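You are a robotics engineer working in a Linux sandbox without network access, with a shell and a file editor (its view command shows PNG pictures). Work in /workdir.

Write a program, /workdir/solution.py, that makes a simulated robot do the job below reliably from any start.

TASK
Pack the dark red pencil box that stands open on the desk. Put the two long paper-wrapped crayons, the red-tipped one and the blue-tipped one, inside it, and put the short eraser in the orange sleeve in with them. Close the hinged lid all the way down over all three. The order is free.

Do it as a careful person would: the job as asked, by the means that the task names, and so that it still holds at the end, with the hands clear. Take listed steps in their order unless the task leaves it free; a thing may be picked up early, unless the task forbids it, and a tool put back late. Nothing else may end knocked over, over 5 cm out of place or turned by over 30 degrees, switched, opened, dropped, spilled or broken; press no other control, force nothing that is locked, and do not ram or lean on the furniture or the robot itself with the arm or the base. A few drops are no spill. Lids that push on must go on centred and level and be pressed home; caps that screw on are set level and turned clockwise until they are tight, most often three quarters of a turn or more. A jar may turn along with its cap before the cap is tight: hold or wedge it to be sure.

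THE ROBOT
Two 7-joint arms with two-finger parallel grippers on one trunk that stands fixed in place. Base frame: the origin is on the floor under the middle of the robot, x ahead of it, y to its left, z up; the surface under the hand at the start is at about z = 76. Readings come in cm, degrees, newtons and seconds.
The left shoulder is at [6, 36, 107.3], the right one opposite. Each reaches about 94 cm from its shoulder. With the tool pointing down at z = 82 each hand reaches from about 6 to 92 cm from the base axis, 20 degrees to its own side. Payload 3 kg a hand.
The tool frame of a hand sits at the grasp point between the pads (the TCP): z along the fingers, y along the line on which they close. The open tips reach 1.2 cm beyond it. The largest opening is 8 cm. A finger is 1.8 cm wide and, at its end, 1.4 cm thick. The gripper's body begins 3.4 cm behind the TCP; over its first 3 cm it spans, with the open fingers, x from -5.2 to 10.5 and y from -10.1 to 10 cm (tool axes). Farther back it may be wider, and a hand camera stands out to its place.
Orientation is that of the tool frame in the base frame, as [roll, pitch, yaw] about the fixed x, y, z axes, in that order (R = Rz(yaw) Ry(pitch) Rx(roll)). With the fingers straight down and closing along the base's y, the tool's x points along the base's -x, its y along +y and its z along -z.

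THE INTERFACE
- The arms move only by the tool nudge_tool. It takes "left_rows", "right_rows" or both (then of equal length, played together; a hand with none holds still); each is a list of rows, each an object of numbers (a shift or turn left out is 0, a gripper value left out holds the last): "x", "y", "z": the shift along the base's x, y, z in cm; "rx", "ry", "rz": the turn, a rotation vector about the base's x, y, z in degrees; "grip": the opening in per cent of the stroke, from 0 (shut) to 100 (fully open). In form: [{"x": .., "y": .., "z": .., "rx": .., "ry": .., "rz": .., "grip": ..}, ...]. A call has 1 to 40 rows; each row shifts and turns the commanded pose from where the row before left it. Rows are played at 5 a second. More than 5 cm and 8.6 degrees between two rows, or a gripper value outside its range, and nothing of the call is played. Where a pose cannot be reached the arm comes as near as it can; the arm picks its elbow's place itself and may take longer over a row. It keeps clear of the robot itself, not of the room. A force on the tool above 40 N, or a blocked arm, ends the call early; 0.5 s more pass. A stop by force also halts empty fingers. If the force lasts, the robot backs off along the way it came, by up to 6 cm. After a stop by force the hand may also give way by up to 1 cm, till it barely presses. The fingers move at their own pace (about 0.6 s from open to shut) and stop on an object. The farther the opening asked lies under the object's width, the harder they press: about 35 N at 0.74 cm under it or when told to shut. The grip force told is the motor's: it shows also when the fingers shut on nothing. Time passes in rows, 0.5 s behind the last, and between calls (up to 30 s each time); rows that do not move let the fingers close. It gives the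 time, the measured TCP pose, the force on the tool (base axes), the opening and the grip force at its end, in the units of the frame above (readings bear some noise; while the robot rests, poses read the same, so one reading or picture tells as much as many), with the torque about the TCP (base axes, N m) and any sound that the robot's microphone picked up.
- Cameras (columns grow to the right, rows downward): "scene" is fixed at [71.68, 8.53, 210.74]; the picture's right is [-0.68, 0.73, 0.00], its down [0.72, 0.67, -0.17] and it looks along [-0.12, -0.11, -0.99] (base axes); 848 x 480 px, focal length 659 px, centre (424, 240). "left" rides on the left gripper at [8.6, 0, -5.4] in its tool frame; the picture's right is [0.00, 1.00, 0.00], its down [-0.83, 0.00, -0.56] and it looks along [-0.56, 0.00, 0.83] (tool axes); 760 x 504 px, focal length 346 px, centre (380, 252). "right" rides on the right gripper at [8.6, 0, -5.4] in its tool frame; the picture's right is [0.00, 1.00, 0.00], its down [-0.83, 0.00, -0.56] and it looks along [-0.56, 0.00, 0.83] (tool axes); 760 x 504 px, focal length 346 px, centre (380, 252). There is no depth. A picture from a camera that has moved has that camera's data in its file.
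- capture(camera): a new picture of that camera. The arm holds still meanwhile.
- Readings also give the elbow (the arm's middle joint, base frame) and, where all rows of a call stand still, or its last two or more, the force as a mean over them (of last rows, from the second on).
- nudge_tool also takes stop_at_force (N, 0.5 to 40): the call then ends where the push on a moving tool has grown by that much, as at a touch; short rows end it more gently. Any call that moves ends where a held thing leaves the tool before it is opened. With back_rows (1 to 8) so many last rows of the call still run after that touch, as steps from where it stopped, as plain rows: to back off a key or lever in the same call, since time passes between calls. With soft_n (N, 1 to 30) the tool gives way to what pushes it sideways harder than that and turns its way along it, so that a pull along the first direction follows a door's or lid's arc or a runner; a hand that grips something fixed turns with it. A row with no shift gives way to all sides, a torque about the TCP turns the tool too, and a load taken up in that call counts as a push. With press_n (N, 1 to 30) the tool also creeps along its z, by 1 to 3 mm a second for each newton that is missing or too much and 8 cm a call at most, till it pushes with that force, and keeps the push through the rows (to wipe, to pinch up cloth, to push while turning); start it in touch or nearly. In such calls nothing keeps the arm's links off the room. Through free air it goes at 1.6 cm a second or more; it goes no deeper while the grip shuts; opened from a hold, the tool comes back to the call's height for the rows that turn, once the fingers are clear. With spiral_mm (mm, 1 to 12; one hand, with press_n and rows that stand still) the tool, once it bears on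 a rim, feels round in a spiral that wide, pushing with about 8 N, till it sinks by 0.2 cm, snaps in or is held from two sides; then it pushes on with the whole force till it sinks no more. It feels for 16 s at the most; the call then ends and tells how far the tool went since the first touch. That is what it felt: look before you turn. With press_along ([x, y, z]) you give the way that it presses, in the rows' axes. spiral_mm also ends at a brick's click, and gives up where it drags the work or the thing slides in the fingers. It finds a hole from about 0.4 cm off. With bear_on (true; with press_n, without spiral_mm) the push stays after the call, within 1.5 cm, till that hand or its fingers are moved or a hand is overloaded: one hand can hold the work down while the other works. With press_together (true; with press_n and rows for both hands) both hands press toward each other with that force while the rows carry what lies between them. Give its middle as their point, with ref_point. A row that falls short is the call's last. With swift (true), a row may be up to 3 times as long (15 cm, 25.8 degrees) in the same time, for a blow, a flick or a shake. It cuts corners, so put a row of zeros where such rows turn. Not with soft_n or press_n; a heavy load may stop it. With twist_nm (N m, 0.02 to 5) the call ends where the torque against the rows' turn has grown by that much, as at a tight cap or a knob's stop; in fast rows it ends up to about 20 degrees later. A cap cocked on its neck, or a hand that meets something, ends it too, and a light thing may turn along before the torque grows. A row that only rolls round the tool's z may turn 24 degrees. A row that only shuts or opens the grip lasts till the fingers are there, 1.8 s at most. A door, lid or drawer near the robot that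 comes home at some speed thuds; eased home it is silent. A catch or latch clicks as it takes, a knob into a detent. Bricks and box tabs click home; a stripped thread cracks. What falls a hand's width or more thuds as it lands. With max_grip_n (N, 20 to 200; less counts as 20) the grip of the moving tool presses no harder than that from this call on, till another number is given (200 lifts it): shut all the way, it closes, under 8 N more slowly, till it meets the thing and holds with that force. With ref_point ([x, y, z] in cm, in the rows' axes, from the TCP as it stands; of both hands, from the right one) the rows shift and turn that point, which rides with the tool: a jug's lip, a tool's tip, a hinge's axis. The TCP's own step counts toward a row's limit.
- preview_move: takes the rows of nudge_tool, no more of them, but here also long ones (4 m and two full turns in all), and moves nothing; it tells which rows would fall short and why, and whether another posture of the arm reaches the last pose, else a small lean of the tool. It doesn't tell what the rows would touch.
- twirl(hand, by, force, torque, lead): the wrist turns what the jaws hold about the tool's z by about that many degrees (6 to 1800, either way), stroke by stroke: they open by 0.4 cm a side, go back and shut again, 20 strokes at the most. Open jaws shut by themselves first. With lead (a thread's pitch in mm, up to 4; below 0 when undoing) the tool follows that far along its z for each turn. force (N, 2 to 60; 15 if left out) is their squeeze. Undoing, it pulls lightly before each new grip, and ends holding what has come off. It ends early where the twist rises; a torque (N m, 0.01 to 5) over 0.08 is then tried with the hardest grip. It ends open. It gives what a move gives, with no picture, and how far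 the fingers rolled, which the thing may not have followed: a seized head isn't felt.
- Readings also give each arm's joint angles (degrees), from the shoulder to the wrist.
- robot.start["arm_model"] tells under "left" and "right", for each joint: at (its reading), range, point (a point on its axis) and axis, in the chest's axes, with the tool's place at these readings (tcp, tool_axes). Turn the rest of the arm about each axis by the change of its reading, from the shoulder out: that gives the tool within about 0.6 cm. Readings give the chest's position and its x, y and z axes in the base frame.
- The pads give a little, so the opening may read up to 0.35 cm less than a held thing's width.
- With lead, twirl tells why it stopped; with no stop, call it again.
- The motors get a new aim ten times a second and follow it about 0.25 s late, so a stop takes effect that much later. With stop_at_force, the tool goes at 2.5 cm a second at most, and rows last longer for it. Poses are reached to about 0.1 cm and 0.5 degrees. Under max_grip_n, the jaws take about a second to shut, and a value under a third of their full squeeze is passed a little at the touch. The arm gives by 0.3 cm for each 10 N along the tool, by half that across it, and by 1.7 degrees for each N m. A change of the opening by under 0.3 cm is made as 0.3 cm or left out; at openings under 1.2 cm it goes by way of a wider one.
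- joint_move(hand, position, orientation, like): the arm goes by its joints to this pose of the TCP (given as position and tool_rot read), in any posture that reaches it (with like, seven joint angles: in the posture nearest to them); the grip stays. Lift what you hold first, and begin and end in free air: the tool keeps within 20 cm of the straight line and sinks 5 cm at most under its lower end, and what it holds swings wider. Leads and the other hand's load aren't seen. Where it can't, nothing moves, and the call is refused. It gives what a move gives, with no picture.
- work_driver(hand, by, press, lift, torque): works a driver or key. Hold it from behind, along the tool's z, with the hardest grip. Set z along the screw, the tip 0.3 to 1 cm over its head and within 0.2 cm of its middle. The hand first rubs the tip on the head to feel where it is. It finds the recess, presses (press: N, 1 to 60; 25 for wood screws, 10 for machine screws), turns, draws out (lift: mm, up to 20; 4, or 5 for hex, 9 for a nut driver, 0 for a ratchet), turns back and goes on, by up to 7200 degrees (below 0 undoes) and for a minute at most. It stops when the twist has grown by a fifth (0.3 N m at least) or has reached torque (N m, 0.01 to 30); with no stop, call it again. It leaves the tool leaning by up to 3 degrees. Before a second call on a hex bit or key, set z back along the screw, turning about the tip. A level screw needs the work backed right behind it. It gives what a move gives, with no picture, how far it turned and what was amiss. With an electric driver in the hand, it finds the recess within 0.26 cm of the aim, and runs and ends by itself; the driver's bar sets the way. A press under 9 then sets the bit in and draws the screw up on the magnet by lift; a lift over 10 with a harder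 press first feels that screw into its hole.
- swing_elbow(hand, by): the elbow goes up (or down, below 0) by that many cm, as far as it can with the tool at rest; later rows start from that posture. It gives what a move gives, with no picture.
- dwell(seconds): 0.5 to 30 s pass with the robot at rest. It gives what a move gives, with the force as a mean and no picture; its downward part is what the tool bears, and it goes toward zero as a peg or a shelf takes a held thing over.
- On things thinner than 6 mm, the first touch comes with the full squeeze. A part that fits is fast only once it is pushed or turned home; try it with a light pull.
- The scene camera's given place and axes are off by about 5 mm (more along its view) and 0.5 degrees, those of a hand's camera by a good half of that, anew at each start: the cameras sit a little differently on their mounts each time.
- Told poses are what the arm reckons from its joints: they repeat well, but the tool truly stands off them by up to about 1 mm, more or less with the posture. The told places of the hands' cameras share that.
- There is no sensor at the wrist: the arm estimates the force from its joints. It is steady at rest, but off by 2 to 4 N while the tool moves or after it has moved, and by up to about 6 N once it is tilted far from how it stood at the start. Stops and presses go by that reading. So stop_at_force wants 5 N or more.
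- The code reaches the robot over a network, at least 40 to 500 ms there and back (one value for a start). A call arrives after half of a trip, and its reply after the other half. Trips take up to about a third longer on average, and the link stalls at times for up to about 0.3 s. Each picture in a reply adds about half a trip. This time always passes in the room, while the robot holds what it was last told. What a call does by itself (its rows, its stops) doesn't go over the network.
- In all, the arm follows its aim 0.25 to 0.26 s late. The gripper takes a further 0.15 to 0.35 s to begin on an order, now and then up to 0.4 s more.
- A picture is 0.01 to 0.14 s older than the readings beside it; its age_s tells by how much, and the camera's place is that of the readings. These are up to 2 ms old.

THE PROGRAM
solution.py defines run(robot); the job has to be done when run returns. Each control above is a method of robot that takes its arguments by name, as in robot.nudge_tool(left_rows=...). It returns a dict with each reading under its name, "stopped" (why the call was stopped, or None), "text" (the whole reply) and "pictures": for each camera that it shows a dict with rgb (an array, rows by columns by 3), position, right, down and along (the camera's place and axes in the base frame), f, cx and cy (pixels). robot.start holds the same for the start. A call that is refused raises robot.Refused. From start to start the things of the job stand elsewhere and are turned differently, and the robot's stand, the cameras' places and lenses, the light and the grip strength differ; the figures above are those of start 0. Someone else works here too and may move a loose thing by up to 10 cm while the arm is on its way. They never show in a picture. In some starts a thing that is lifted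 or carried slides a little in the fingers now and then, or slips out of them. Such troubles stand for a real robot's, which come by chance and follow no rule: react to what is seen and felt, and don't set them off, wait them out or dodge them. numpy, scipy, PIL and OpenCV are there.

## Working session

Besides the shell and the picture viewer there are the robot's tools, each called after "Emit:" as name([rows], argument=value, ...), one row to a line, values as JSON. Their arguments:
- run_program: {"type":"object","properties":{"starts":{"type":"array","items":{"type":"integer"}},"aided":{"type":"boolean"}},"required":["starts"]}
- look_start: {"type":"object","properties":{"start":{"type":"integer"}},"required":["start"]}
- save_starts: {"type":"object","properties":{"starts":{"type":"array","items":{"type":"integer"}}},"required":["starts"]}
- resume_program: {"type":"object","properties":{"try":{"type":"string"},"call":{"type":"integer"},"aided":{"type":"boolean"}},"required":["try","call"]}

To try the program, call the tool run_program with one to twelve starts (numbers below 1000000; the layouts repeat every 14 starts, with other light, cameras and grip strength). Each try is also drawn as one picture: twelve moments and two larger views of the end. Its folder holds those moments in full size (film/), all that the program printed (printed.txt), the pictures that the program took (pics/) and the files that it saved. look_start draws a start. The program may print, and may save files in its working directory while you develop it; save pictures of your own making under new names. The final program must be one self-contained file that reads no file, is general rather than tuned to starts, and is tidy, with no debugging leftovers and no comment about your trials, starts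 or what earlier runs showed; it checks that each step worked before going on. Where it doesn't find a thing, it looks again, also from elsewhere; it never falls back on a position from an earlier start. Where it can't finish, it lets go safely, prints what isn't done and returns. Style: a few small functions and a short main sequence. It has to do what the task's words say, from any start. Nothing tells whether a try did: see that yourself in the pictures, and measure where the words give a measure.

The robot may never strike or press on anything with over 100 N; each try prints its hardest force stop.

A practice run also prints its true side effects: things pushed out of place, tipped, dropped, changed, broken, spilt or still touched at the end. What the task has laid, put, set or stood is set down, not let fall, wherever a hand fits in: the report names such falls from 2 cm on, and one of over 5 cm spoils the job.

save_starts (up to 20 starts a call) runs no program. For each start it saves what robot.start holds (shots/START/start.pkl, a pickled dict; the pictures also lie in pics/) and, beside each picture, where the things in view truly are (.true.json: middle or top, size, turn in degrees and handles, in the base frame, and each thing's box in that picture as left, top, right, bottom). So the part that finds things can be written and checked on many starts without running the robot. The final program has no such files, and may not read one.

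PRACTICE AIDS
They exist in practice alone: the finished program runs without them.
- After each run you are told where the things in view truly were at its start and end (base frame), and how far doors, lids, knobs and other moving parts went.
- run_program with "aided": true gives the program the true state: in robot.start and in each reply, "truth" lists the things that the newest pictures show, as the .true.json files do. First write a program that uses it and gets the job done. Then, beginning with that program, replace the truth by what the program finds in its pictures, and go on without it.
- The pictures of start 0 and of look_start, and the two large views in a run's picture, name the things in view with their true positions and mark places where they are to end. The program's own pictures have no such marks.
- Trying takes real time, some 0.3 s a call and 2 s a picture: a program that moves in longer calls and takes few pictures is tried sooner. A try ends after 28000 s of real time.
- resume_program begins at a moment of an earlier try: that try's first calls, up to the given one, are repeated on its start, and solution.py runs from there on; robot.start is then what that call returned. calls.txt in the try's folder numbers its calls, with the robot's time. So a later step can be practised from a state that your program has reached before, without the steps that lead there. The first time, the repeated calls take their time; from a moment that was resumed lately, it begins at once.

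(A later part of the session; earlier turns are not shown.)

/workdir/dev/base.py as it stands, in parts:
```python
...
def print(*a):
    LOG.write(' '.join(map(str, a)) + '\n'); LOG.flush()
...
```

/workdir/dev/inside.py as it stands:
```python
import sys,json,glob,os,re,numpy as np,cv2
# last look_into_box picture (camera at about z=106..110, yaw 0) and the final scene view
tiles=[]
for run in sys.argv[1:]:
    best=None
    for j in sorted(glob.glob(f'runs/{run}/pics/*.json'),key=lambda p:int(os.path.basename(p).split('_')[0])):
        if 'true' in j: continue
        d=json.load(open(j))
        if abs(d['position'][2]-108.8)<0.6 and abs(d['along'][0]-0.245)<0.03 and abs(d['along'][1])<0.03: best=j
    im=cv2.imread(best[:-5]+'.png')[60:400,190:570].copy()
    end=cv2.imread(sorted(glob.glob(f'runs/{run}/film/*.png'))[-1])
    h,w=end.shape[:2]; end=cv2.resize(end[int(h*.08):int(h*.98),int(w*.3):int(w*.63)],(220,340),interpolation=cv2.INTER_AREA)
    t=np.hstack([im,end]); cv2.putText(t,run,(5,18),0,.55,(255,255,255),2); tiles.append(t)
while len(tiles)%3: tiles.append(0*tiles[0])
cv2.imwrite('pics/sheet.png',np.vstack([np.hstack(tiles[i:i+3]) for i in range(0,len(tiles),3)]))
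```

Emit:
run_program(starts=[70287,8128,513,91234,650003,33333,1777])

```text
start 70287: the program ran to its end; ended at 373 s after 180 calls; force stops 0; side effects: none; picture: runs/024_start70287/film.png
truly, at the start (base frame, cm): crayon middle [67.5, 19.5, 76.4], turned -66.0 degrees; pencil box middle [60.8, -4.3, 77.7], turned -8.0 degrees; crayon middle [63.5, 32.7, 76.4], turned 79.0 degrees; eraser middle [54.3, -34.8, 76.6], turned 97.0 degrees; pencil box lid middle [61.9, 3.4, 84.7], turned to 100.0 degrees (shut 0.0, open 100.0); hole press lever middle [81.6, -41.0, 89.5], turned to -0.0 degrees (shut 0.0, open 30.0); chipboard scrap middle [79.0, -20.1, 76.1], turned -65.0 degrees; ink pad middle [84.0, 33.0, 76.8], turned -90.0 degrees; chipboard scrap middle [78.2, -32.9, 76.1], turned -20.0 degrees; chipboard scrap middle [85.1, 23.9, 76.1], turned -105.0 degrees; rubber stamp middle [80.0, 44.0, 77.4], turned -90.0 degrees; hole press pin middle [86.5, -41.0, 83.0], slid to -0.0 (shut 0.0, open 2.2); self-adhesive rose middle [87.0, -28.0, 76.6], turned -16.0 degrees
truly, at the end (base frame, cm): pencil box middle [60.8, -4.3, 77.7], turned -8.0 degrees; pencil box lid middle [60.8, -4.3, 80.6], turned to -0.0 degrees (shut 0.0, open 100.0); hole press lever middle [81.6, -41.0, 89.5], turned to -0.0 degrees (shut 0.0, open 30.0); rubber stamp middle [80.0, 44.0, 77.4], turned -90.0 degrees; hole press pin middle [86.5, -41.0, 83.0], slid to -0.0 (shut 0.0, open 2.2); wooden plaque middle [81.5, 56.0, 76.6], turned -87.0 degrees; rubber stamp middle [85.5, 44.0, 77.4], turned -85.0 degrees; embosser bed middle [87.5, -62.8, 79.8], slid to 0.0 (shut 0.0, open 12.0); sanding block middle [81.0, 70.0, 77.5], turned 0.0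 degrees; hole press middle [85.3, -41.0, 81.0], turned -90.0 degrees; embosser roller middle [87.5, -69.0, 82.0], turned to -0.0 degrees (shut 0.0, open 360.0); chipboard scrap middle [78.2, -32.9, 76.1], turned -20.0 degrees; ink pad middle [84.0, 33.0, 76.8], turned -90.0 degrees
truly, parts that move: pencil box lid turns from 0 (shut) to 100 (open) degrees: 100 at the start, -0 to 100 on the way, -0 at the end; hole press lever turns from 0 (shut) to 30 (open) degrees: -0 at the start, -0 to -0 on the way, -0 at the end; hole press pin slides from 0 (shut) to 22 (open) mm: -0 at the start, -0 to -0 on the way, -0 at the end; roller yoke slides from 0 (shut) to 3 (open) mm: -0 at the start, -0 to -0 on the way, -0 at the end; embosser bed slides from 0 (shut) to 120 (open) mm: 0 at the start, 0 to 0 on the way, 0 at the end; embosser roller turns from 0 (shut) to 360 (open) degrees: -0 at the start, -0 to -0 on the way, -0 at the end; embosser crank turns from 0 (shut) to 720 (open) degrees: 0 at the start, 0 to 0 on the way, 0 at the end; middle desk drawer slides from 0 (shut) to 320 (open) mm: 0 at the start, 0 to 0 on the way, 0 at the end
Done: both crayons and the eraser are in the box, and its lid is shut.

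start 8128: the program ran to its end; ended at 384 s after 179 calls; force stops 0; side effects: none; picture: runs/024_start8128/film.png
truly, at the start (base frame, cm): crayon middle [54.4, 44.6, 76.4], turned 56.0 degrees; pencil box middle [59.6, 6.8, 77.7], turned 179.0 degrees; crayon middle [49.1, 23.8, 76.4], turned 117.0 degrees; eraser middle [64.2, -33.4, 76.6], turned -143.0 degrees; pencil box lid middle [59.4, -1.0, 84.7], turned to 100.0 degrees (shut 0.0, open 100.0); hole press lever middle [76.6, -36.0, 89.5], turned to -0.0 degrees (shut 0.0, open 30.0); chipboard scrap middle [74.0, -15.1, 76.1], turned -65.0 degrees; chipboard scrap middle [73.2, -28.0, 76.1], turned -20.0 degrees; hole press pin middle [81.5, -36.0, 83.0], slid to -0.0 (shut 0.0, open 2.2); self-adhesive rose middle [82.0, -23.0, 76.6], turned -16.0 degrees; self-adhesive rose middle [84.0, -18.5, 76.6], turned -53.0 degrees; waxed backing card middle [83.0, -20.8, 76.0], turned -98.0 degrees
truly, at the end (base frame, cm): pencil box middle [59.8, 6.6, 77.7], turned 179.0 degrees; pencil box lid middle [59.8, 6.6, 80.6], turned to -0.0 degrees (shut 0.0, open 100.0); embosser crank middle [74.3, -64.0, 87.2], turned to 0.0 degrees (shut 0.0, open 720.0); hole press lever middle [76.6, -36.0, 89.5], turned to -0.0 degrees (shut 0.0, open 30.0); rubber stamp middle [75.0, 49.0, 77.4], turned -90.0 degrees; embosser roller middle [82.5, -64.0, 82.0], turned to -0.0 degrees (shut 0.0, open 360.0); hole press pin middle [81.5, -36.0, 83.0], slid to -0.0 (shut 0.0, open 2.2); embosser bed middle [82.5, -57.8, 79.8], slid to 0.0 (shut 0.0, open 12.0); wooden plaque middle [76.5, 61.0, 76.6], turned -87.0 degrees; rubber stamp middle [80.5, 49.0, 77.4], turned -85.0 degrees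; ink pad middle [79.0, 38.0, 76.8], turned -90.0 degrees; embossing press middle [82.5, -64.0, 81.1], turned -90.0 degrees; hole press middle [80.2, -36.0, 81.0], turned -90.0 degrees; sanding block middle [76.0, 75.0, 77.5], turned 0.0 degrees; paint dauber middle [88.5, 61.0, 80.1], turned -90.0 degrees; chipboard scrap middle [73.2, -28.0, 76.1], turned -20.0 degrees
truly, parts that move: pencil box lid turns from 0 (shut) to 100 (open) degrees: 100 at the start, -0 to 100 on the way, -0 at the end; hole press lever turns from 0 (shut) to 30 (open) degrees: -0 at the start, -0 to -0 on the way, -0 at the end; hole press pin slides from 0 (shut) to 22 (open) mm: -0 at the start, -0 to -0 on the way, -0 at the end; embosser crank turns from 0 (shut) to 720 (open) degrees: 0 at the start, 0 to 0 on the way, 0 at the end; embosser bed slides from 0 (shut) to 120 (open) mm: 0 at the start, 0 to 0 on the way, 0 at the end; embosser roller turns from 0 (shut) to 360 (open) degrees: -0 at the start, -0 to -0 on the way, -0 at the end; left desk drawer slides from 0 (shut) to 320 (open) mm: 0 at the start, 0 to 0 on the way, 0 at the end; middle desk drawer slides from 0 (shut) to 320 (open) mm: 0 at the start, 0 to 0 on the way, 0 at the end
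Done: both crayons and the eraser are in the box, and its lid is shut.

start 513: the program ran to its end; ended at 352 s after 180 calls; force stops 0; side effects: none; picture: runs/024_start513/film.png
truly, at the start (base frame, cm): crayon middle [56.4, 2.2, 76.4], turned 18.0 degrees; pencil box middle [61.4, -15.4, 77.7], turned 168.0 degrees; crayon middle [57.2, 18.5, 76.4], turned -165.0 degrees; eraser middle [59.4, -39.0, 76.6], turned -71.0 degrees; pencil box lid middle [59.8, -23.0, 84.7], turned to 100.0 degrees (shut 0.0, open 100.0); ink pad middle [84.0, 28.0, 76.8], turned -90.0 degrees; chipboard scrap middle [85.1, 18.9, 76.1], turned -105.0 degrees; rubber stamp middle [80.0, 39.0, 77.4], turned -90.0 degrees
truly, at the end (base frame, cm): pencil box middle [61.6, -15.5, 77.7], turned 169.0 degrees; pencil box lid middle [61.6, -15.5, 80.6], turned to -0.0 degrees (shut 0.0, open 100.0); hole press lever middle [81.6, -46.0, 89.5], turned to -0.0 degrees (shut 0.0, open 30.0); embosser crank middle [79.3, -74.0, 87.2], turned to 0.0 degrees (shut 0.0, open 720.0); hole press pin middle [86.5, -46.0, 83.0], slid to -0.0 (shut 0.0, open 2.2); wooden plaque middle [81.5, 51.0, 76.6], turned -87.0 degrees; rubber stamp middle [80.0, 39.0, 77.4], turned -90.0 degrees; sanding block middle [81.0, 65.0, 77.5], turned 0.0 degrees; chipboard scrap middle [78.2, -38.0, 76.1], turned -20.0 degrees; hole press middle [85.2, -46.0, 81.0], turned -90.0 degrees; rubber stamp middle [85.5, 39.0, 77.4], turned -85.0 degrees; embosser bed middle [87.5, -67.8, 79.8], slid to 0.0 (shut 0.0, open 12.0)
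truly, parts that move: pencil box lid turns from 0 (shut) to 100 (open) degrees: 100 at the start, -0 to 100 on the way, -0 at the end; hole press lever turns from 0 (shut) to 30 (open) degrees: -0 at the start, -0 to -0 on the way, -0 at the end; hole press pin slides from 0 (shut) to 22 (open) mm: -0 at the start, -0 to -0 on the way, -0 at the end; embosser crank turns from 0 (shut) to 720 (open) degrees: 0 at the start, 0 to 0 on the way, 0 at the end; embosser bed slides from 0 (shut) to 120 (open) mm: 0 at the start, 0 to 0 on the way, 0 at the end; embosser roller turns from 0 (shut) to 360 (open) degrees: -0 at the start, -0 to -0 on the way, -0 at the end; middle desk drawer slides from 0 (shut) to 320 (open) mm: 0 at the start, 0 to 0 on the way, 0 at the end; left desk drawer slides from 0 (shut) to 320 (open) mm: 0 at the start, 0 to 0 on the way, 0 at the end
Done: both crayons and the eraser are in the box, and its lid is shut.

start 91234: the program ran to its end; ended at 427 s after 179 calls; force stops 0; side effects: none; picture: runs/024_start91234/film.png
truly, at the start (base frame, cm): crayon middle [56.8, 34.8, 76.4], turned 98.0 degrees; pencil box middle [51.3, 13.7, 77.7], turned 107.0 degrees; crayon middle [45.7, 30.6, 76.4], turned -165.0 degrees; eraser middle [43.2, -9.5, 76.6], turned 58.0 degrees; pencil box lid middle [43.8, 11.5, 84.7], turned to 100.0 degrees (shut 0.0, open 100.0); pink craft mat middle [80.8, 0.0, 76.1], turned -103.0 degrees; chipboard scrap middle [69.0, -20.1, 76.1], turned -65.0 degrees; sequin pot lid middle [84.3, -4.8, 77.8], turned -90.0 degrees; decorated letter frame middle [92.2, -0.3, 83.0], turned -84.0 degrees; steel ruler middle [87.2, -5.3, 76.3], turned -103.0 degrees; middle desk drawer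 middle [58.1, 0.0, 65.3], slid to 0.0 (shut 0.0, open 32.0); chipboard scrap middle [75.1, 23.9, 76.1], turned -105.0 degrees; self-adhesive rose middle [79.0, -23.5, 76.6], turned -53.0 degrees; waxed backing card middle [78.0, -25.7, 76.0], turned -98.0 degrees; self-adhesive rose middle [77.0, -28.0, 76.6], turned -16.0 degrees; tape strip middle [95.5, 9.8, 81.6], turned -82.0 degrees
truly, at the end (base frame, cm): pencil box middle [51.4, 13.7, 77.7], turned 107.0 degrees; pencil box lid middle [51.4, 13.7, 80.6], turned to -0.0 degrees (shut 0.0, open 100.0); hole press lever middle [71.6, -41.0, 89.5], turned to -0.0 degrees (shut 0.0, open 30.0); embosser crank middle [69.3, -69.0, 87.2], turned to 0.0 degrees (shut 0.0, open 720.0); hole press pin middle [76.5, -41.0, 83.0], slid to -0.0 (shut 0.0, open 2.2); rubber stamp middle [70.0, 44.0, 77.4], turned -90.0 degrees; wooden plaque middle [71.5, 56.0, 76.6], turned -87.0 degrees; embosser bed middle [77.5, -62.8, 79.8], slid to 0.0 (shut 0.0, open 12.0); rubber stamp middle [75.5, 44.0, 77.4], turned -85.0 degrees; embosser roller middle [77.5, -69.0, 82.0], turned to -0.0 degrees (shut 0.0, open 360.0); hole press middle [75.3, -41.0, 81.0], turned -90.0 degrees; sanding block middle [71.0, 70.0, 77.5], turned 0.0 degrees; paint dauber middle [83.5, 56.0, 80.1], turned -90.0 degrees; embossing press middle [77.5, -69.0, 81.1], turned -90.0 degrees; chipboard scrap middle [68.2, -32.9, 76.1], turned -20.0 degrees; ink pad middle [74.0, 33.0, 76.8], turned -90.0 degrees
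truly, parts that move: pencil box lid turns from 0 (shut) to 100 (open) degrees: 100 at the start, -0 to 100 on the way, -0 at the end; middle desk drawer slides from 0 (shut) to 320 (open) mm: 0 at the start, 0 to 0 on the way, 0 at the end; hole press lever turns from 0 (shut) to 30 (open) degrees: -0 at the start, -0 to -0 on the way, -0 at the end; hole press pin slides from 0 (shut) to 22 (open) mm: -0 at the start, -0 to -0 on the way, -0 at the end; embosser bed slides from 0 (shut) to 120 (open) mm: 0 at the start, 0 to 0 on the way, 0 at the end; embosser crank turns from 0 (shut) to 720 (open) degrees: 0 at the start, 0 to 0 on the way, 0 at the end; embosser roller turns from 0 (shut) to 360 (open) degrees: -0 at the start, -0 to -0 on the way, -0 at the end; left desk drawer slides from 0 (shut) to 320 (open) mm: 0 at the start, 0 to 0 on the way, 0 at the end
Done: both crayons and the eraser are in the box, and its lid is shut.

start 650003: the program ran to its end; ended at 374 s after 181 calls; force stops 0; side effects: none; picture: runs/024_start650003/film.png
truly, at the start (base frame, cm): crayon middle [72.4, 32.3, 76.4], turned 100.0 degrees; pencil box middle [59.9, -3.6, 77.7], turned 11.0 degrees; crayon middle [52.0, 30.1, 76.4], turned 67.0 degrees; eraser middle [69.3, -42.6, 76.6], turned 127.0 degrees; pencil box lid middle [58.5, 4.1, 84.7], turned to 100.0 degrees (shut 0.0, open 100.0); ink pad middle [84.0, 33.0, 76.8], turned -90.0 degrees; rubber stamp middle [80.0, 44.0, 77.4], turned -90.0 degrees; chipboard scrap middle [85.1, 23.9, 76.1], turned -105.0 degrees; chipboard scrap middle [79.0, -20.1, 76.1], turned -65.0 degrees; hole press lever middle [81.6, -41.0, 89.5], turned to -0.0 degrees (shut 0.0, open 30.0);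 rubber stamp middle [85.5, 44.0, 77.4], turned -85.0 degrees; chipboard scrap middle [78.2, -32.9, 76.1], turned -20.0 degrees; chipboard scrap middle [91.6, 25.3, 76.1], turned -40.0 degrees
truly, at the end (base frame, cm): pencil box middle [59.9, -3.4, 77.7], turned 11.0 degrees; pencil box lid middle [59.9, -3.4, 80.6], turned to -0.0 degrees (shut 0.0, open 100.0); hole press lever middle [81.6, -41.0, 89.5], turned to -0.0 degrees (shut 0.0, open 30.0); embosser crank middle [79.3, -69.0, 87.2], turned to 0.0 degrees (shut 0.0, open 720.0); rubber stamp middle [80.0, 44.0, 77.4], turned -90.0 degrees; hole press pin middle [86.5, -41.0, 83.0], slid to -0.0 (shut 0.0, open 2.2); wooden plaque middle [81.5, 56.0, 76.6], turned -87.0 degrees; rubber stamp middle [85.5, 44.0, 77.4], turned -85.0 degrees; embosser bed middle [87.5, -62.8, 79.8], slid to 0.0 (shut 0.0, open 12.0); sanding block middle [81.0, 70.0, 77.5], turned 0.0 degrees; hole press middle [85.3, -41.0, 81.0], turned -90.0 degrees; embosser roller middle [87.5, -69.0, 82.0], turned to -0.0 degrees (shut 0.0, open 360.0); chipboard scrap middle [78.2, -32.9, 76.1], turned -20.0 degrees; ink pad middle [84.0, 33.0, 76.8], turned -90.0 degrees; embossing press middle [87.5, -69.0, 81.1], turned -90.0 degrees
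truly, parts that move: pencil box lid turns from 0 (shut) to 100 (open) degrees: 100 at the start, -0 to 100 on the way, -0 at the end; hole press lever turns from 0 (shut) to 30 (open) degrees: -0 at the start, -0 to -0 on the way, -0 at the end; embosser crank turns from 0 (shut) to 720 (open) degrees: 0 at the start, 0 to 0 on the way, 0 at the end; roller yoke slides from 0 (shut) to 3 (open) mm: -0 at the start, -0 to -0 on the way, -0 at the end; embosser bed slides from 0 (shut) to 120 (open) mm: 0 at the start, 0 to 0 on the way, 0 at the end; embosser roller turns from 0 (shut) to 360 (open) degrees: -0 at the start, -0 to -0 on the way, -0 at the end; hole press pin slides from 0 (shut) to 22 (open) mm: -0 at the start, -0 to -0 on the way, -0 at the end; middle desk drawer slides from 0 (shut) to 320 (open) mm: 0 at the start, 0 to 0 on the way, 0 at the end
Done: both crayons and the eraser are in the box, and its lid is shut.

start 33333: the program ran to its end; ended at 387 s after 177 calls; force stops 0; side effects: none; picture: runs/024_start33333/film.png
truly, at the start (base frame, cm): crayon middle [62.7, 28.5, 76.4], turned 56.0 degrees; pencil box middle [52.5, -4.3, 77.7], turned -130.0 degrees; crayon middle [59.7, 39.8, 76.4], turned -170.0 degrees; eraser middle [62.2, -25.9, 76.6], turned 124.0 degrees; pencil box lid middle [58.5, -9.3, 84.7], turned to 100.0 degrees (shut 0.0, open 100.0); hole press lever middle [76.6, -36.0, 89.5], turned to -0.0 degrees (shut 0.0, open 30.0); chipboard scrap middle [74.0, -15.1, 76.1], turned -65.0 degrees; chipboard scrap middle [73.2, -28.0, 76.1], turned -20.0 degrees; self-adhesive rose middle [82.0, -23.0, 76.6], turned -16.0 degrees; hole press pin middle [81.5, -36.0, 83.0], slid to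 -0.0 (shut 0.0, open 2.2); waxed backing card middle [83.0, -20.8, 76.0], turned -98.0 degrees; self-adhesive rose middle [84.0, -18.5, 76.6], turned -53.0 degrees
truly, at the end (base frame, cm): pencil box middle [52.6, -4.4, 77.7], turned -130.0 degrees; pencil box lid middle [52.6, -4.4, 80.6], turned to -0.0 degrees (shut 0.0, open 100.0); embosser crank middle [74.3, -64.0, 87.2], turned to 0.0 degrees (shut 0.0, open 720.0); hole press lever middle [76.6, -36.0, 89.5], turned to -0.0 degrees (shut 0.0, open 30.0); rubber stamp middle [75.0, 49.0, 77.4], turned -90.0 degrees; embosser roller middle [82.5, -64.0, 82.0], turned to -0.0 degrees (shut 0.0, open 360.0); hole press pin middle [81.5, -36.0, 83.0], slid to -0.0 (shut 0.0, open 2.2); embosser bed middle [82.5, -57.8, 79.8], slid to 0.0 (shut 0.0, open 12.0); wooden plaque middle [76.5, 61.0, 76.6], turned -87.0 degrees; rubber stamp middle [80.5, 49.0, 77.4], turned -85.0 degrees; ink pad middle [79.0, 38.0, 76.8], turned -90.0 degrees; embossing press middle [82.5, -64.0, 81.1], turned -90.0 degrees; hole press middle [80.2, -36.0, 81.0], turned -90.0 degrees; sanding block middle [76.0, 75.0, 77.5], turned 0.0 degrees; paint dauber middle [88.5, 61.0, 80.1], turned -90.0 degrees; chipboard scrap middle [73.2, -28.0, 76.1], turned -20.0 degrees
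truly, parts that move: pencil box lid turns from 0 (shut) to 100 (open) degrees: 100 at the start, -0 to 100 on the way, -0 at the end; hole press lever turns from 0 (shut) to 30 (open) degrees: -0 at the start, -0 to -0 on the way, -0 at the end; hole press pin slides from 0 (shut) to 22 (open) mm: -0 at the start, -0 to -0 on the way, -0 at the end; embosser crank turns from 0 (shut) to 720 (open) degrees: 0 at the start, 0 to 0 on the way, 0 at the end; roller yoke slides from 0 (shut) to 3 (open) mm: -0 at the start, -0 to -0 on the way, -0 at the end; embosser bed slides from 0 (shut) to 120 (open) mm: 0 at the start, 0 to 0 on the way, 0 at the end; embosser roller turns from 0 (shut) to 360 (open) degrees: -0 at the start, -0 to -0 on the way, -0 at the end; middle desk drawer slides from 0 (shut) to 320 (open) mm: 0 at the start, 0 to 0 on the way, 0 at the end
Done: both crayons and the eraser are in the box, and its lid is shut.

start 1777: the program ran to its end; ended at 342 s after 178 calls; force stops 0; side effects: none; picture: runs/024_start1777/film.png
truly, at the start (base frame, cm): crayon middle [62.7, 28.5, 76.4], turned 56.0 degrees; pencil box middle [52.5, -4.3, 77.7], turned -130.0 degrees; crayon middle [59.7, 39.8, 76.4], turned -170.0 degrees; eraser middle [62.2, -25.9, 76.6], turned 124.0 degrees; pencil box lid middle [58.5, -9.3, 84.7], turned to 100.0 degrees (shut 0.0, open 100.0); hole press lever middle [76.6, -36.0, 89.5], turned to -0.0 degrees (shut 0.0, open 30.0); hole press pin middle [81.5, -36.0, 83.0], slid to -0.0 (shut 0.0, open 2.2); chipboard scrap middle [73.2, -28.0, 76.1], turned -20.0 degrees; chipboard scrap middle [74.0, -15.1, 76.1], turned -65.0 degrees; self-adhesive rose middle [82.0, -23.0, 76.6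], turned -16.0 degrees; hole press middle [80.2, -36.0, 81.0], turned -90.0 degrees; waxed backing card middle [83.0, -20.8, 76.0], turned -98.0 degrees; self-adhesive rose middle [84.0, -18.5, 76.6], turned -53.0 degrees; ink pad middle [79.0, 38.0, 76.8], turned -90.0 degrees; chipboard scrap middle [80.1, 28.9, 76.1], turned -105.0 degrees; rubber stamp middle [75.0, 49.0, 77.4], turned -90.0 degrees
truly, at the end (base frame, cm): pencil box middle [52.6, -4.5, 77.7], turned -130.0 degrees; pencil box lid middle [52.6, -4.5, 80.6], turned to -0.0 degrees (shut 0.0, open 100.0); embosser crank middle [74.3, -64.0, 87.2], turned to 0.0 degrees (shut 0.0, open 720.0); hole press lever middle [76.6, -36.0, 89.5], turned to -0.0 degrees (shut 0.0, open 30.0); rubber stamp middle [75.0, 49.0, 77.4], turned -90.0 degrees; embosser roller middle [82.5, -64.0, 82.0], turned to -0.0 degrees (shut 0.0, open 360.0); embosser bed middle [82.5, -57.8, 79.8], slid to 0.0 (shut 0.0, open 12.0); hole press pin middle [81.5, -36.0, 83.0], slid to -0.0 (shut 0.0, open 2.2); wooden plaque middle [76.5, 61.0, 76.6], turned -87.0 degrees; rubber stamp middle [80.5, 49.0, 77.4], turned -85.0 degrees; ink pad middle [79.0, 38.0, 76.8], turned -90.0 degrees; embossing press middle [82.5, -64.0, 81.1], turned -90.0 degrees; hole press middle [80.2, -36.0, 81.0], turned -90.0 degrees; sanding block middle [76.0, 75.0, 77.5], turned 0.0 degrees; paint dauber middle [88.5, 61.0, 80.1], turned -90.0 degrees; chipboard scrap middle [73.2, -28.0, 76.1], turned -20.0 degrees
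truly, parts that move: pencil box lid turns from 0 (shut) to 100 (open) degrees: 100 at the start, -0 to 100 on the way, -0 at the end; hole press lever turns from 0 (shut) to 30 (open) degrees: -0 at the start, -0 to -0 on the way, -0 at the end; hole press pin slides from 0 (shut) to 22 (open) mm: -0 at the start, -0 to -0 on the way, -0 at the end; embosser crank turns from 0 (shut) to 720 (open) degrees: 0 at the start, 0 to 0 on the way, 0 at the end; embosser bed slides from 0 (shut) to 120 (open) mm: 0 at the start, 0 to 0 on the way, 0 at the end; embosser roller turns from 0 (shut) to 360 (open) degrees: -0 at the start, -0 to -0 on the way, -0 at the end; middle desk drawer slides from 0 (shut) to 320 (open) mm: 0 at the start, 0 to 0 on the way, 0 at the end; right desk drawer slides from 0 (shut) to 320 (open) mm: 0 at the start, 0 to 0 on the way, 0 at the end
Done: both crayons and the eraser are in the box, and its lid is shut.
```

```bash
cd /workdir; python3 -c "print([s%14 for s in [70287, 8128, 513, 91234, 650003, 33333, 1777]])"; python3 dev/inside.py 023_start280 023_start281 023_start282 023_start283 023_start284 023_start285 023_start286
```

```text
[7, 8, 9, 10, 11, 13, 13]
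```

View /workdir/pics/sheet.png

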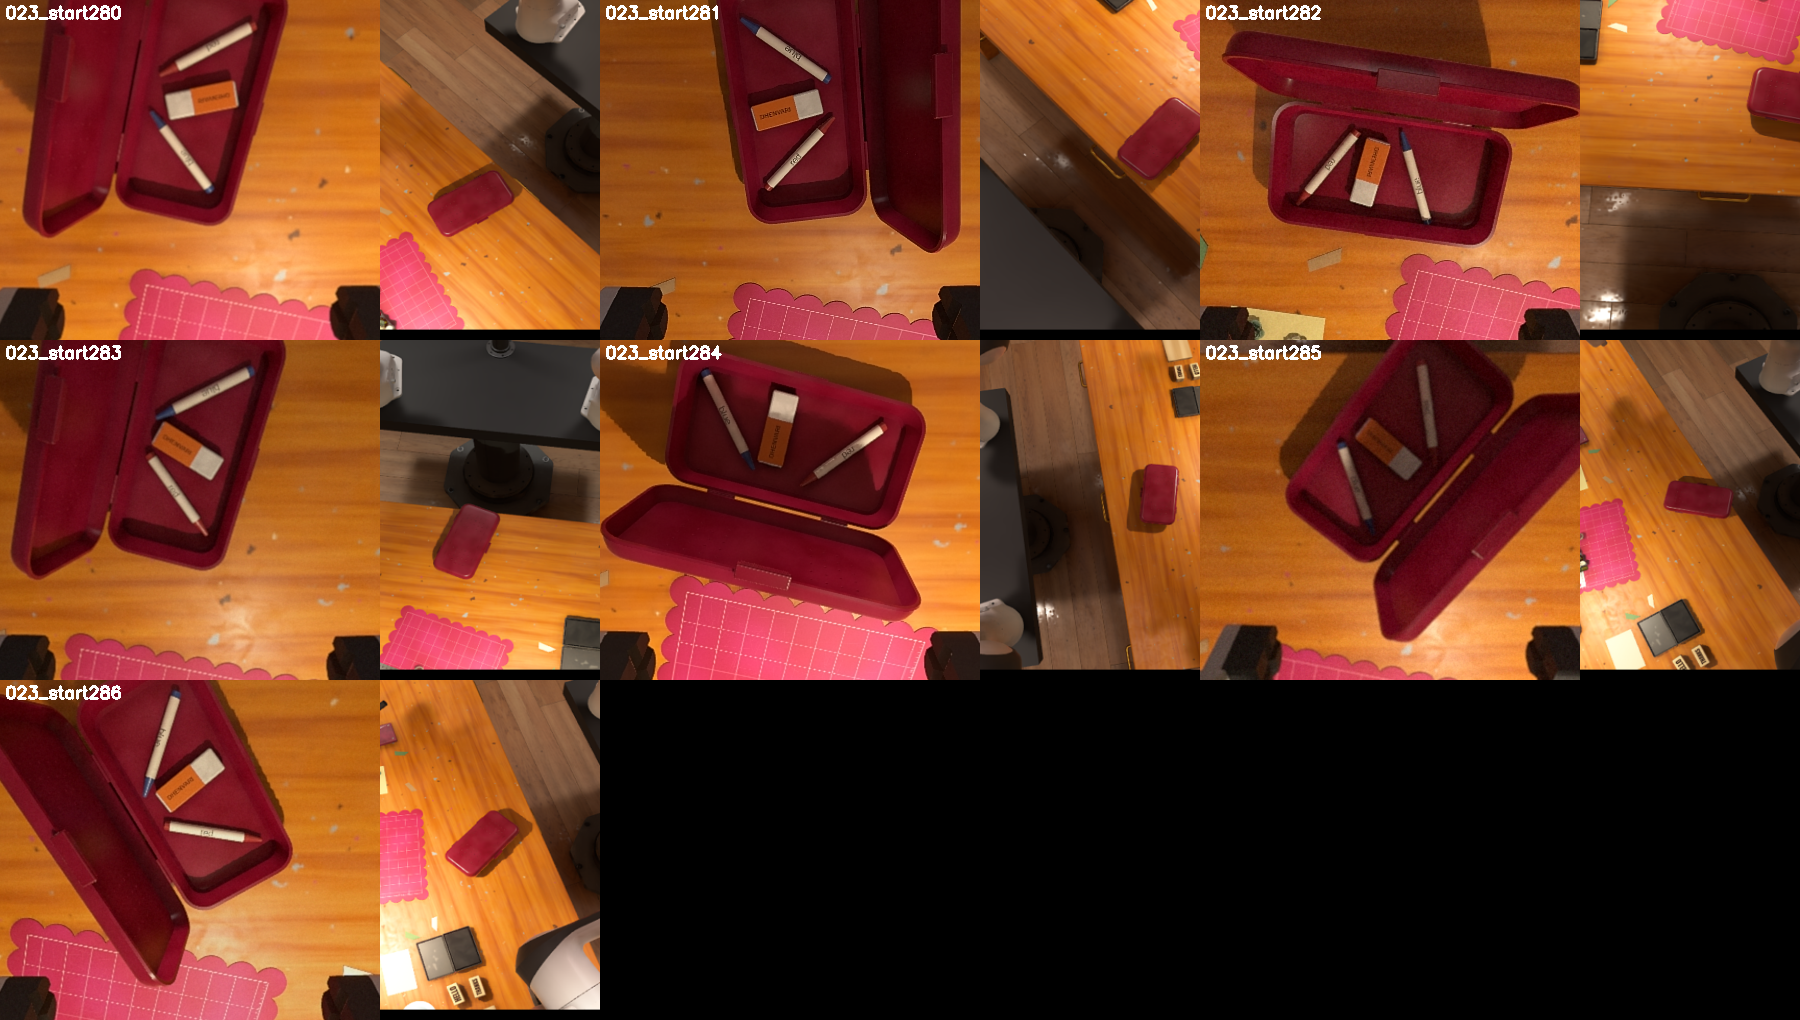

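```bash
cd /workdir; python3 dev/inside.py 024_start70287 024_start8128 024_start513 024_start91234 024_start650003 024_start33333 024_start1777; cp pics/sheet.png pics/sheet_024.png; python3 dev/inside.py $(ls runs | grep '^017_'); cp pics/sheet.png pics/sheet_017.png; for r in runs/01[567]_*; do echo $r $(grep -c Setback $r/printed.txt); done
```

```text
runs/015_start140 1
runs/015_start141 0
runs/015_start142 1
runs/015_start143 2
runs/015_start144 1
runs/015_start145 1
runs/015_start146 1
runs/016_start147 0
runs/016_start148 3
runs/016_start149 1
runs/016_start150 0
runs/016_start151 2
runs/016_start152 0
runs/016_start153 0
runs/017_start123456 3
runs/017_start20317 0
runs/017_start271828 0
runs/017_start31415 1
runs/017_start4242 0
runs/017_start5014 0
runs/017_start60606 1
runs/017_start77778 1
runs/017_start8675 2
runs/017_start999983 1
```

View /workdir/pics/sheet_024.png

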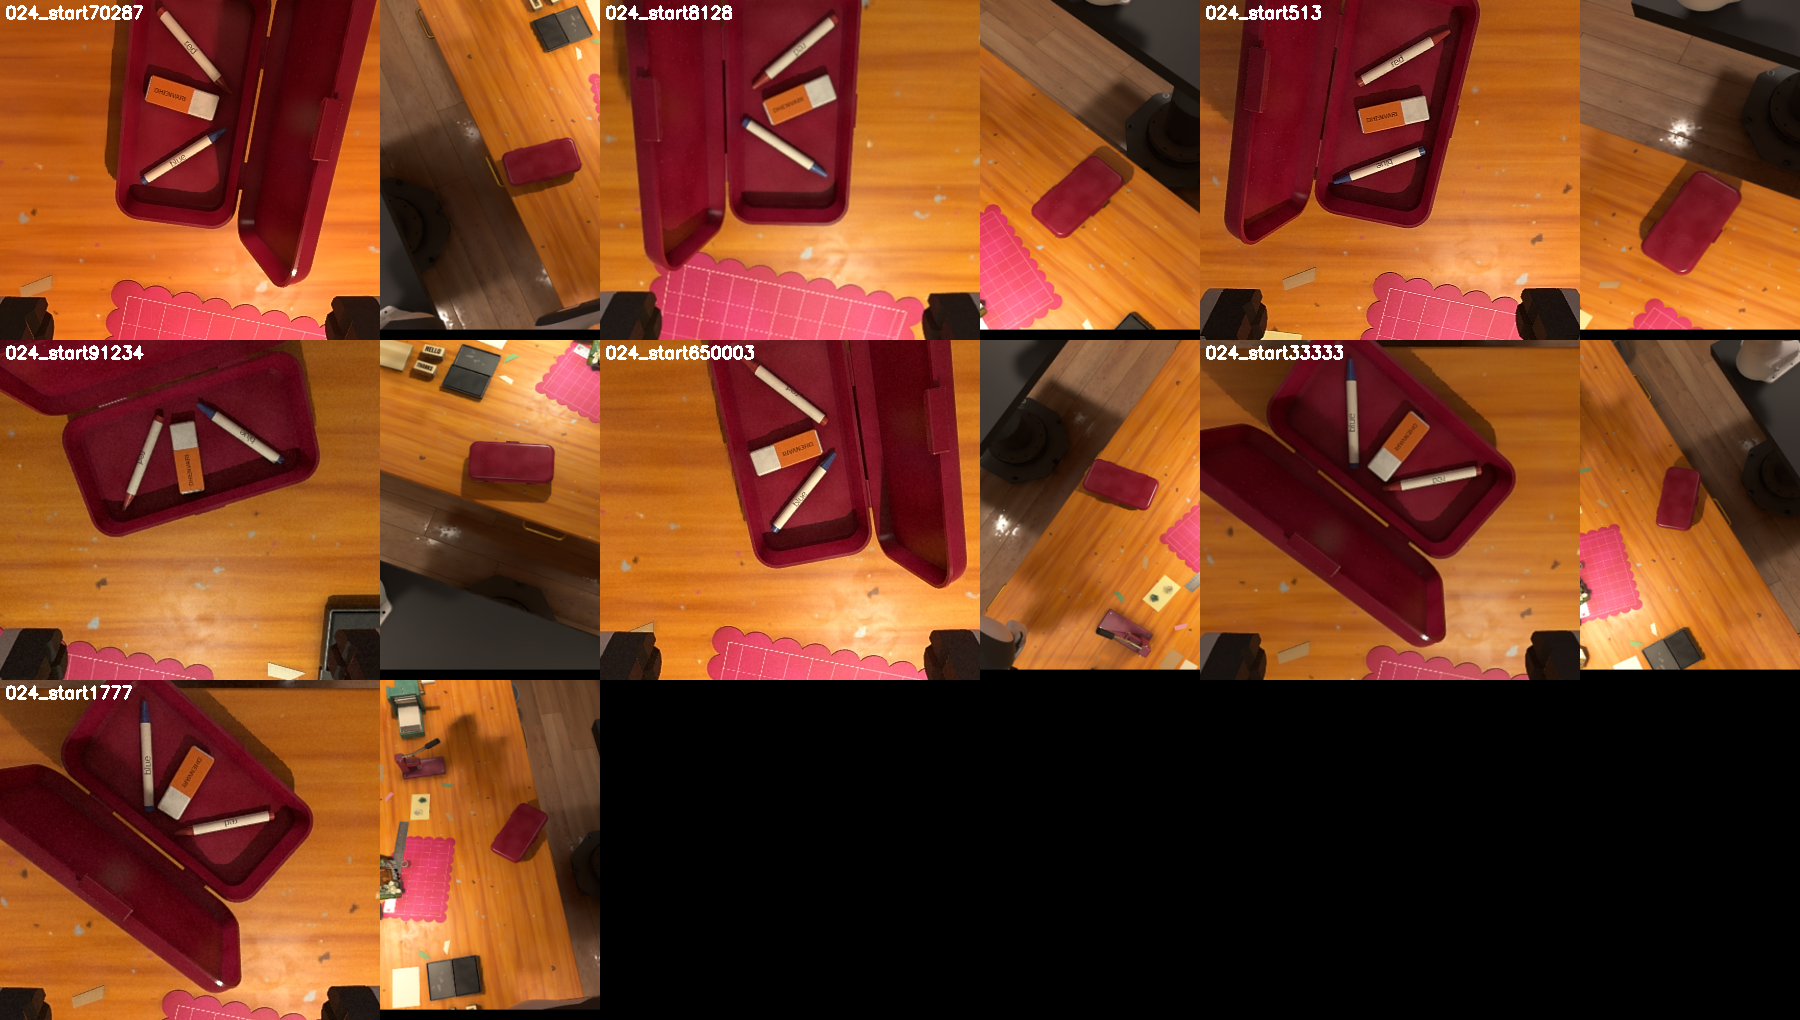

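View /workdir/pics/sheet_017.png

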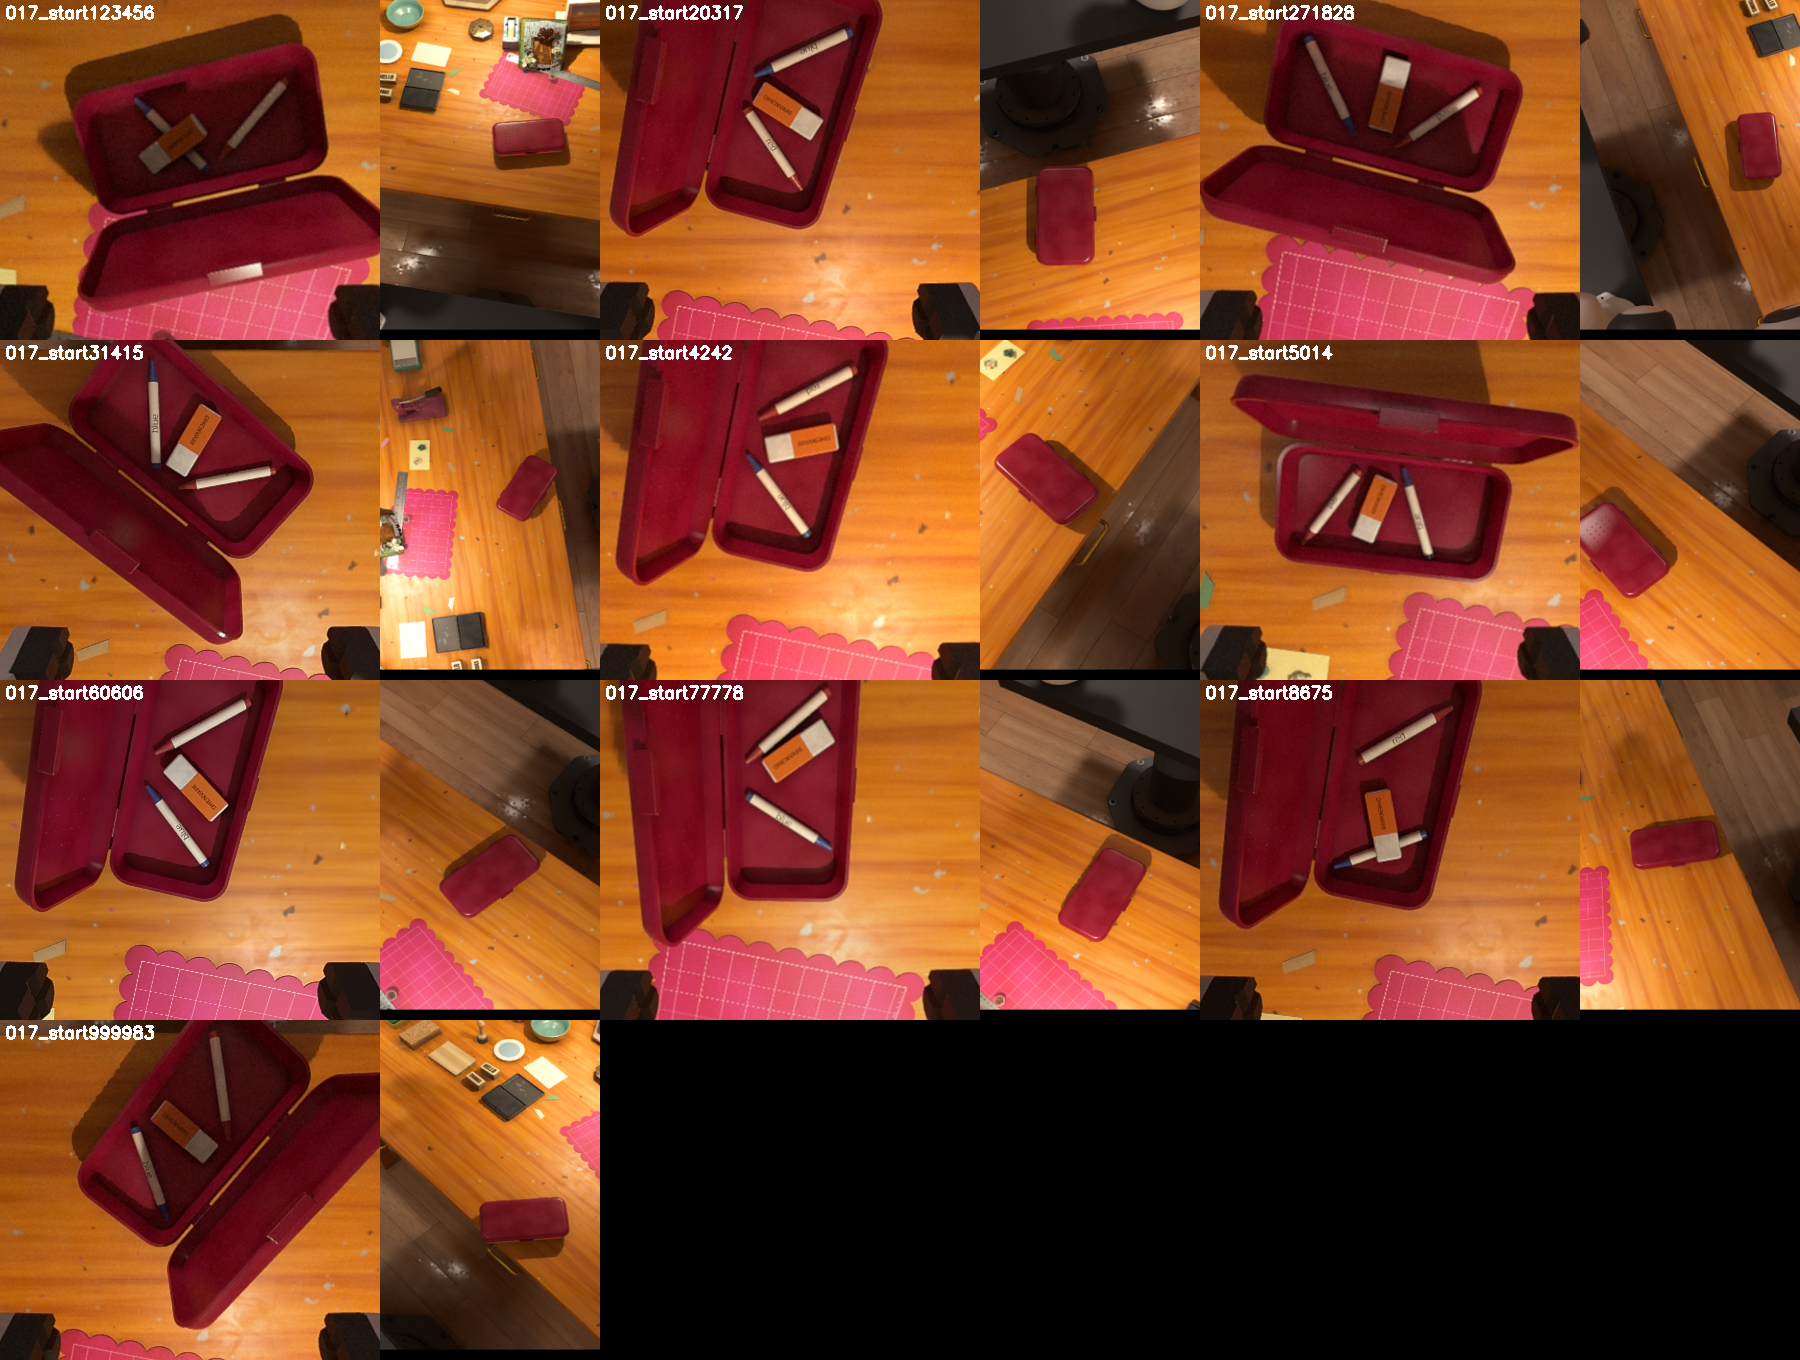

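```bash
cd /workdir; for r in runs/01[567]_*; do grep Setback $r/printed.txt | cut -c1-130 | sed "s|^|$(basename $r) |"; done; diff dev/final_a.py solution.py
```

```text
015_start140 Setback: the left hand did not get where it was sent (stopped in row 4 (left hand): the held thing left the tool; the commanded po
015_start142 Setback: the right hand did not get where it was sent (stopped in row 28 (right hand): the held thing left the tool; the commanded
015_start143 Setback: the red crayon is no longer where it was
015_start143 Setback: the right hand did not get where it was sent (stopped in row 5 (right hand): the held thing left the tool; the commanded 
015_start144 Setback: the left hand did not get where it was sent (stopped in row 4 (left hand): the held thing left the tool; the commanded po
015_start145 Setback: the blue crayon is no longer where it was
015_start146 Setback: the left hand did not get where it was sent (stopped in row 4 (left hand): the held thing left the tool; the commanded po
016_start148 Setback: the blue crayon is not between the fingers
016_start148 Setback: the left hand did not get where it was sent (stopped in row 9 (left hand): the held thing left the tool; the commanded po
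016_start148 Setback: the right hand did not get where it was sent (stopped in row 4 (right hand): the held thing left the tool; the commanded 
016_start149 Setback: the blue crayon is no longer where it was
016_start151 Setback: the red crayon is no longer where it was
016_start151 Setback: not to be seen: eraser
017_start123456 Setback: the left hand did not get where it was sent (stopped in row 8 (left hand): the held thing left the tool; the commanded po
017_start123456 Setback: the blue crayon is no longer where it was
017_start123456 Setback: the box is no longer where it was
017_start31415 Setback: the eraser is not between the fingers
017_start60606 Setback: the red crayon is not between the fingers
017_start77778 Setback: the red crayon is no longer where it was
017_start8675 Setback: the blue crayon did not go down freely
017_start8675 Setback: the right hand did not get where it was sent (stopped in row 12 (right hand): the held thing left the tool; the commanded
017_start999983 Setback: the red crayon is no longer where it was
154a155
>     """Points through both fingers, so close together that no wall of the box fits between them."""
156,157c157,158
<     return np.vstack([grid((-0.95, 0, 0.95), (-gap / 2 - thick, -gap / 2, gap / 2, gap / 2 + thick), (z,))
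<                       for z, thick in profile])
---
>     return np.vstack([grid(np.linspace(-0.95, 0.95, 6), side * np.linspace(gap / 2, gap / 2 + thick, 5), (z,))
>                       for side, (z, thick) in product((-1, 1), profile)])
267,268c268,270
<     def grip(self, hand, gap):
<         rows = [{"grip": min(gap / 8, 1) * 100}] + [{"z": 0.0}] * 3
---
>     def grip(self, hand, *gaps):
>         """Bring the fingers to one gap after another, with a light squeeze."""
>         rows = [{"grip": min(gap / 8, 1) * 100} for gap in gaps] + [{"z": 0.0}] * 3
620a623,627
>     def underside(self):
>         """Points over the held item's underside, in the tool frame."""
>         return grid(np.linspace(-0.5, 0.5, 11) * self.length + self.ahead, np.linspace(-0.5, 0.5, 4) * self.width,
>                     (0.3 - self.height,)) @ tool_axes([0, 0, 0, 0, self.lean])
> 
622,625c629
<         """Points over the hand and the held item's underside, in the tool frame."""
<         underside = grid(np.linspace(-0.5, 0.5, 11) * self.length + self.ahead,
<                          np.linspace(-0.5, 0.5, 4) * self.width, (0.3 - self.height,))
<         return np.vstack([BODY_POINTS, finger_points(self.release_gap), underside @ tool_axes([0, 0, 0, 0, self.lean])])
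---
>         return np.vstack([BODY_POINTS, finger_points(self.release_gap), self.underside()])
691a696,703
> def swings_clear(scene, hold, pose, skew):
>     """Whether an item that the fingers turn into line keeps off everything; its end would flick a light thing away."""
>     swing, points = np.linspace(pose - [0, 0, 0, skew, 0], pose, 9), hold.underside()
>     rooms = np.array([scene.box.distance(on_tool(swing, points)).min(-1),
>                       item_room(scene, hold.name, swing, points), scene.clutter.room(swing, points)])
>     return (rooms >= rooms[:, :1].clip(None, 1.3) - 0.1).all()
> 
> 
714c726
<         if score is not None:
---
>         if score is not None and swings_clear(scene, hold, pose, skew):
923c935
<     """Come down on an item, watching that it stays where it is, and grip it."""
---
>     """Come down on an item, watching that it stays where it is, and shut the fingers on it bit by bit."""
935c947
<     rig.grip(hand, 0)
---
>     rig.grip(hand, *np.arange(gap - 0.35, hold.width + 0.4, -0.35), 0)
```

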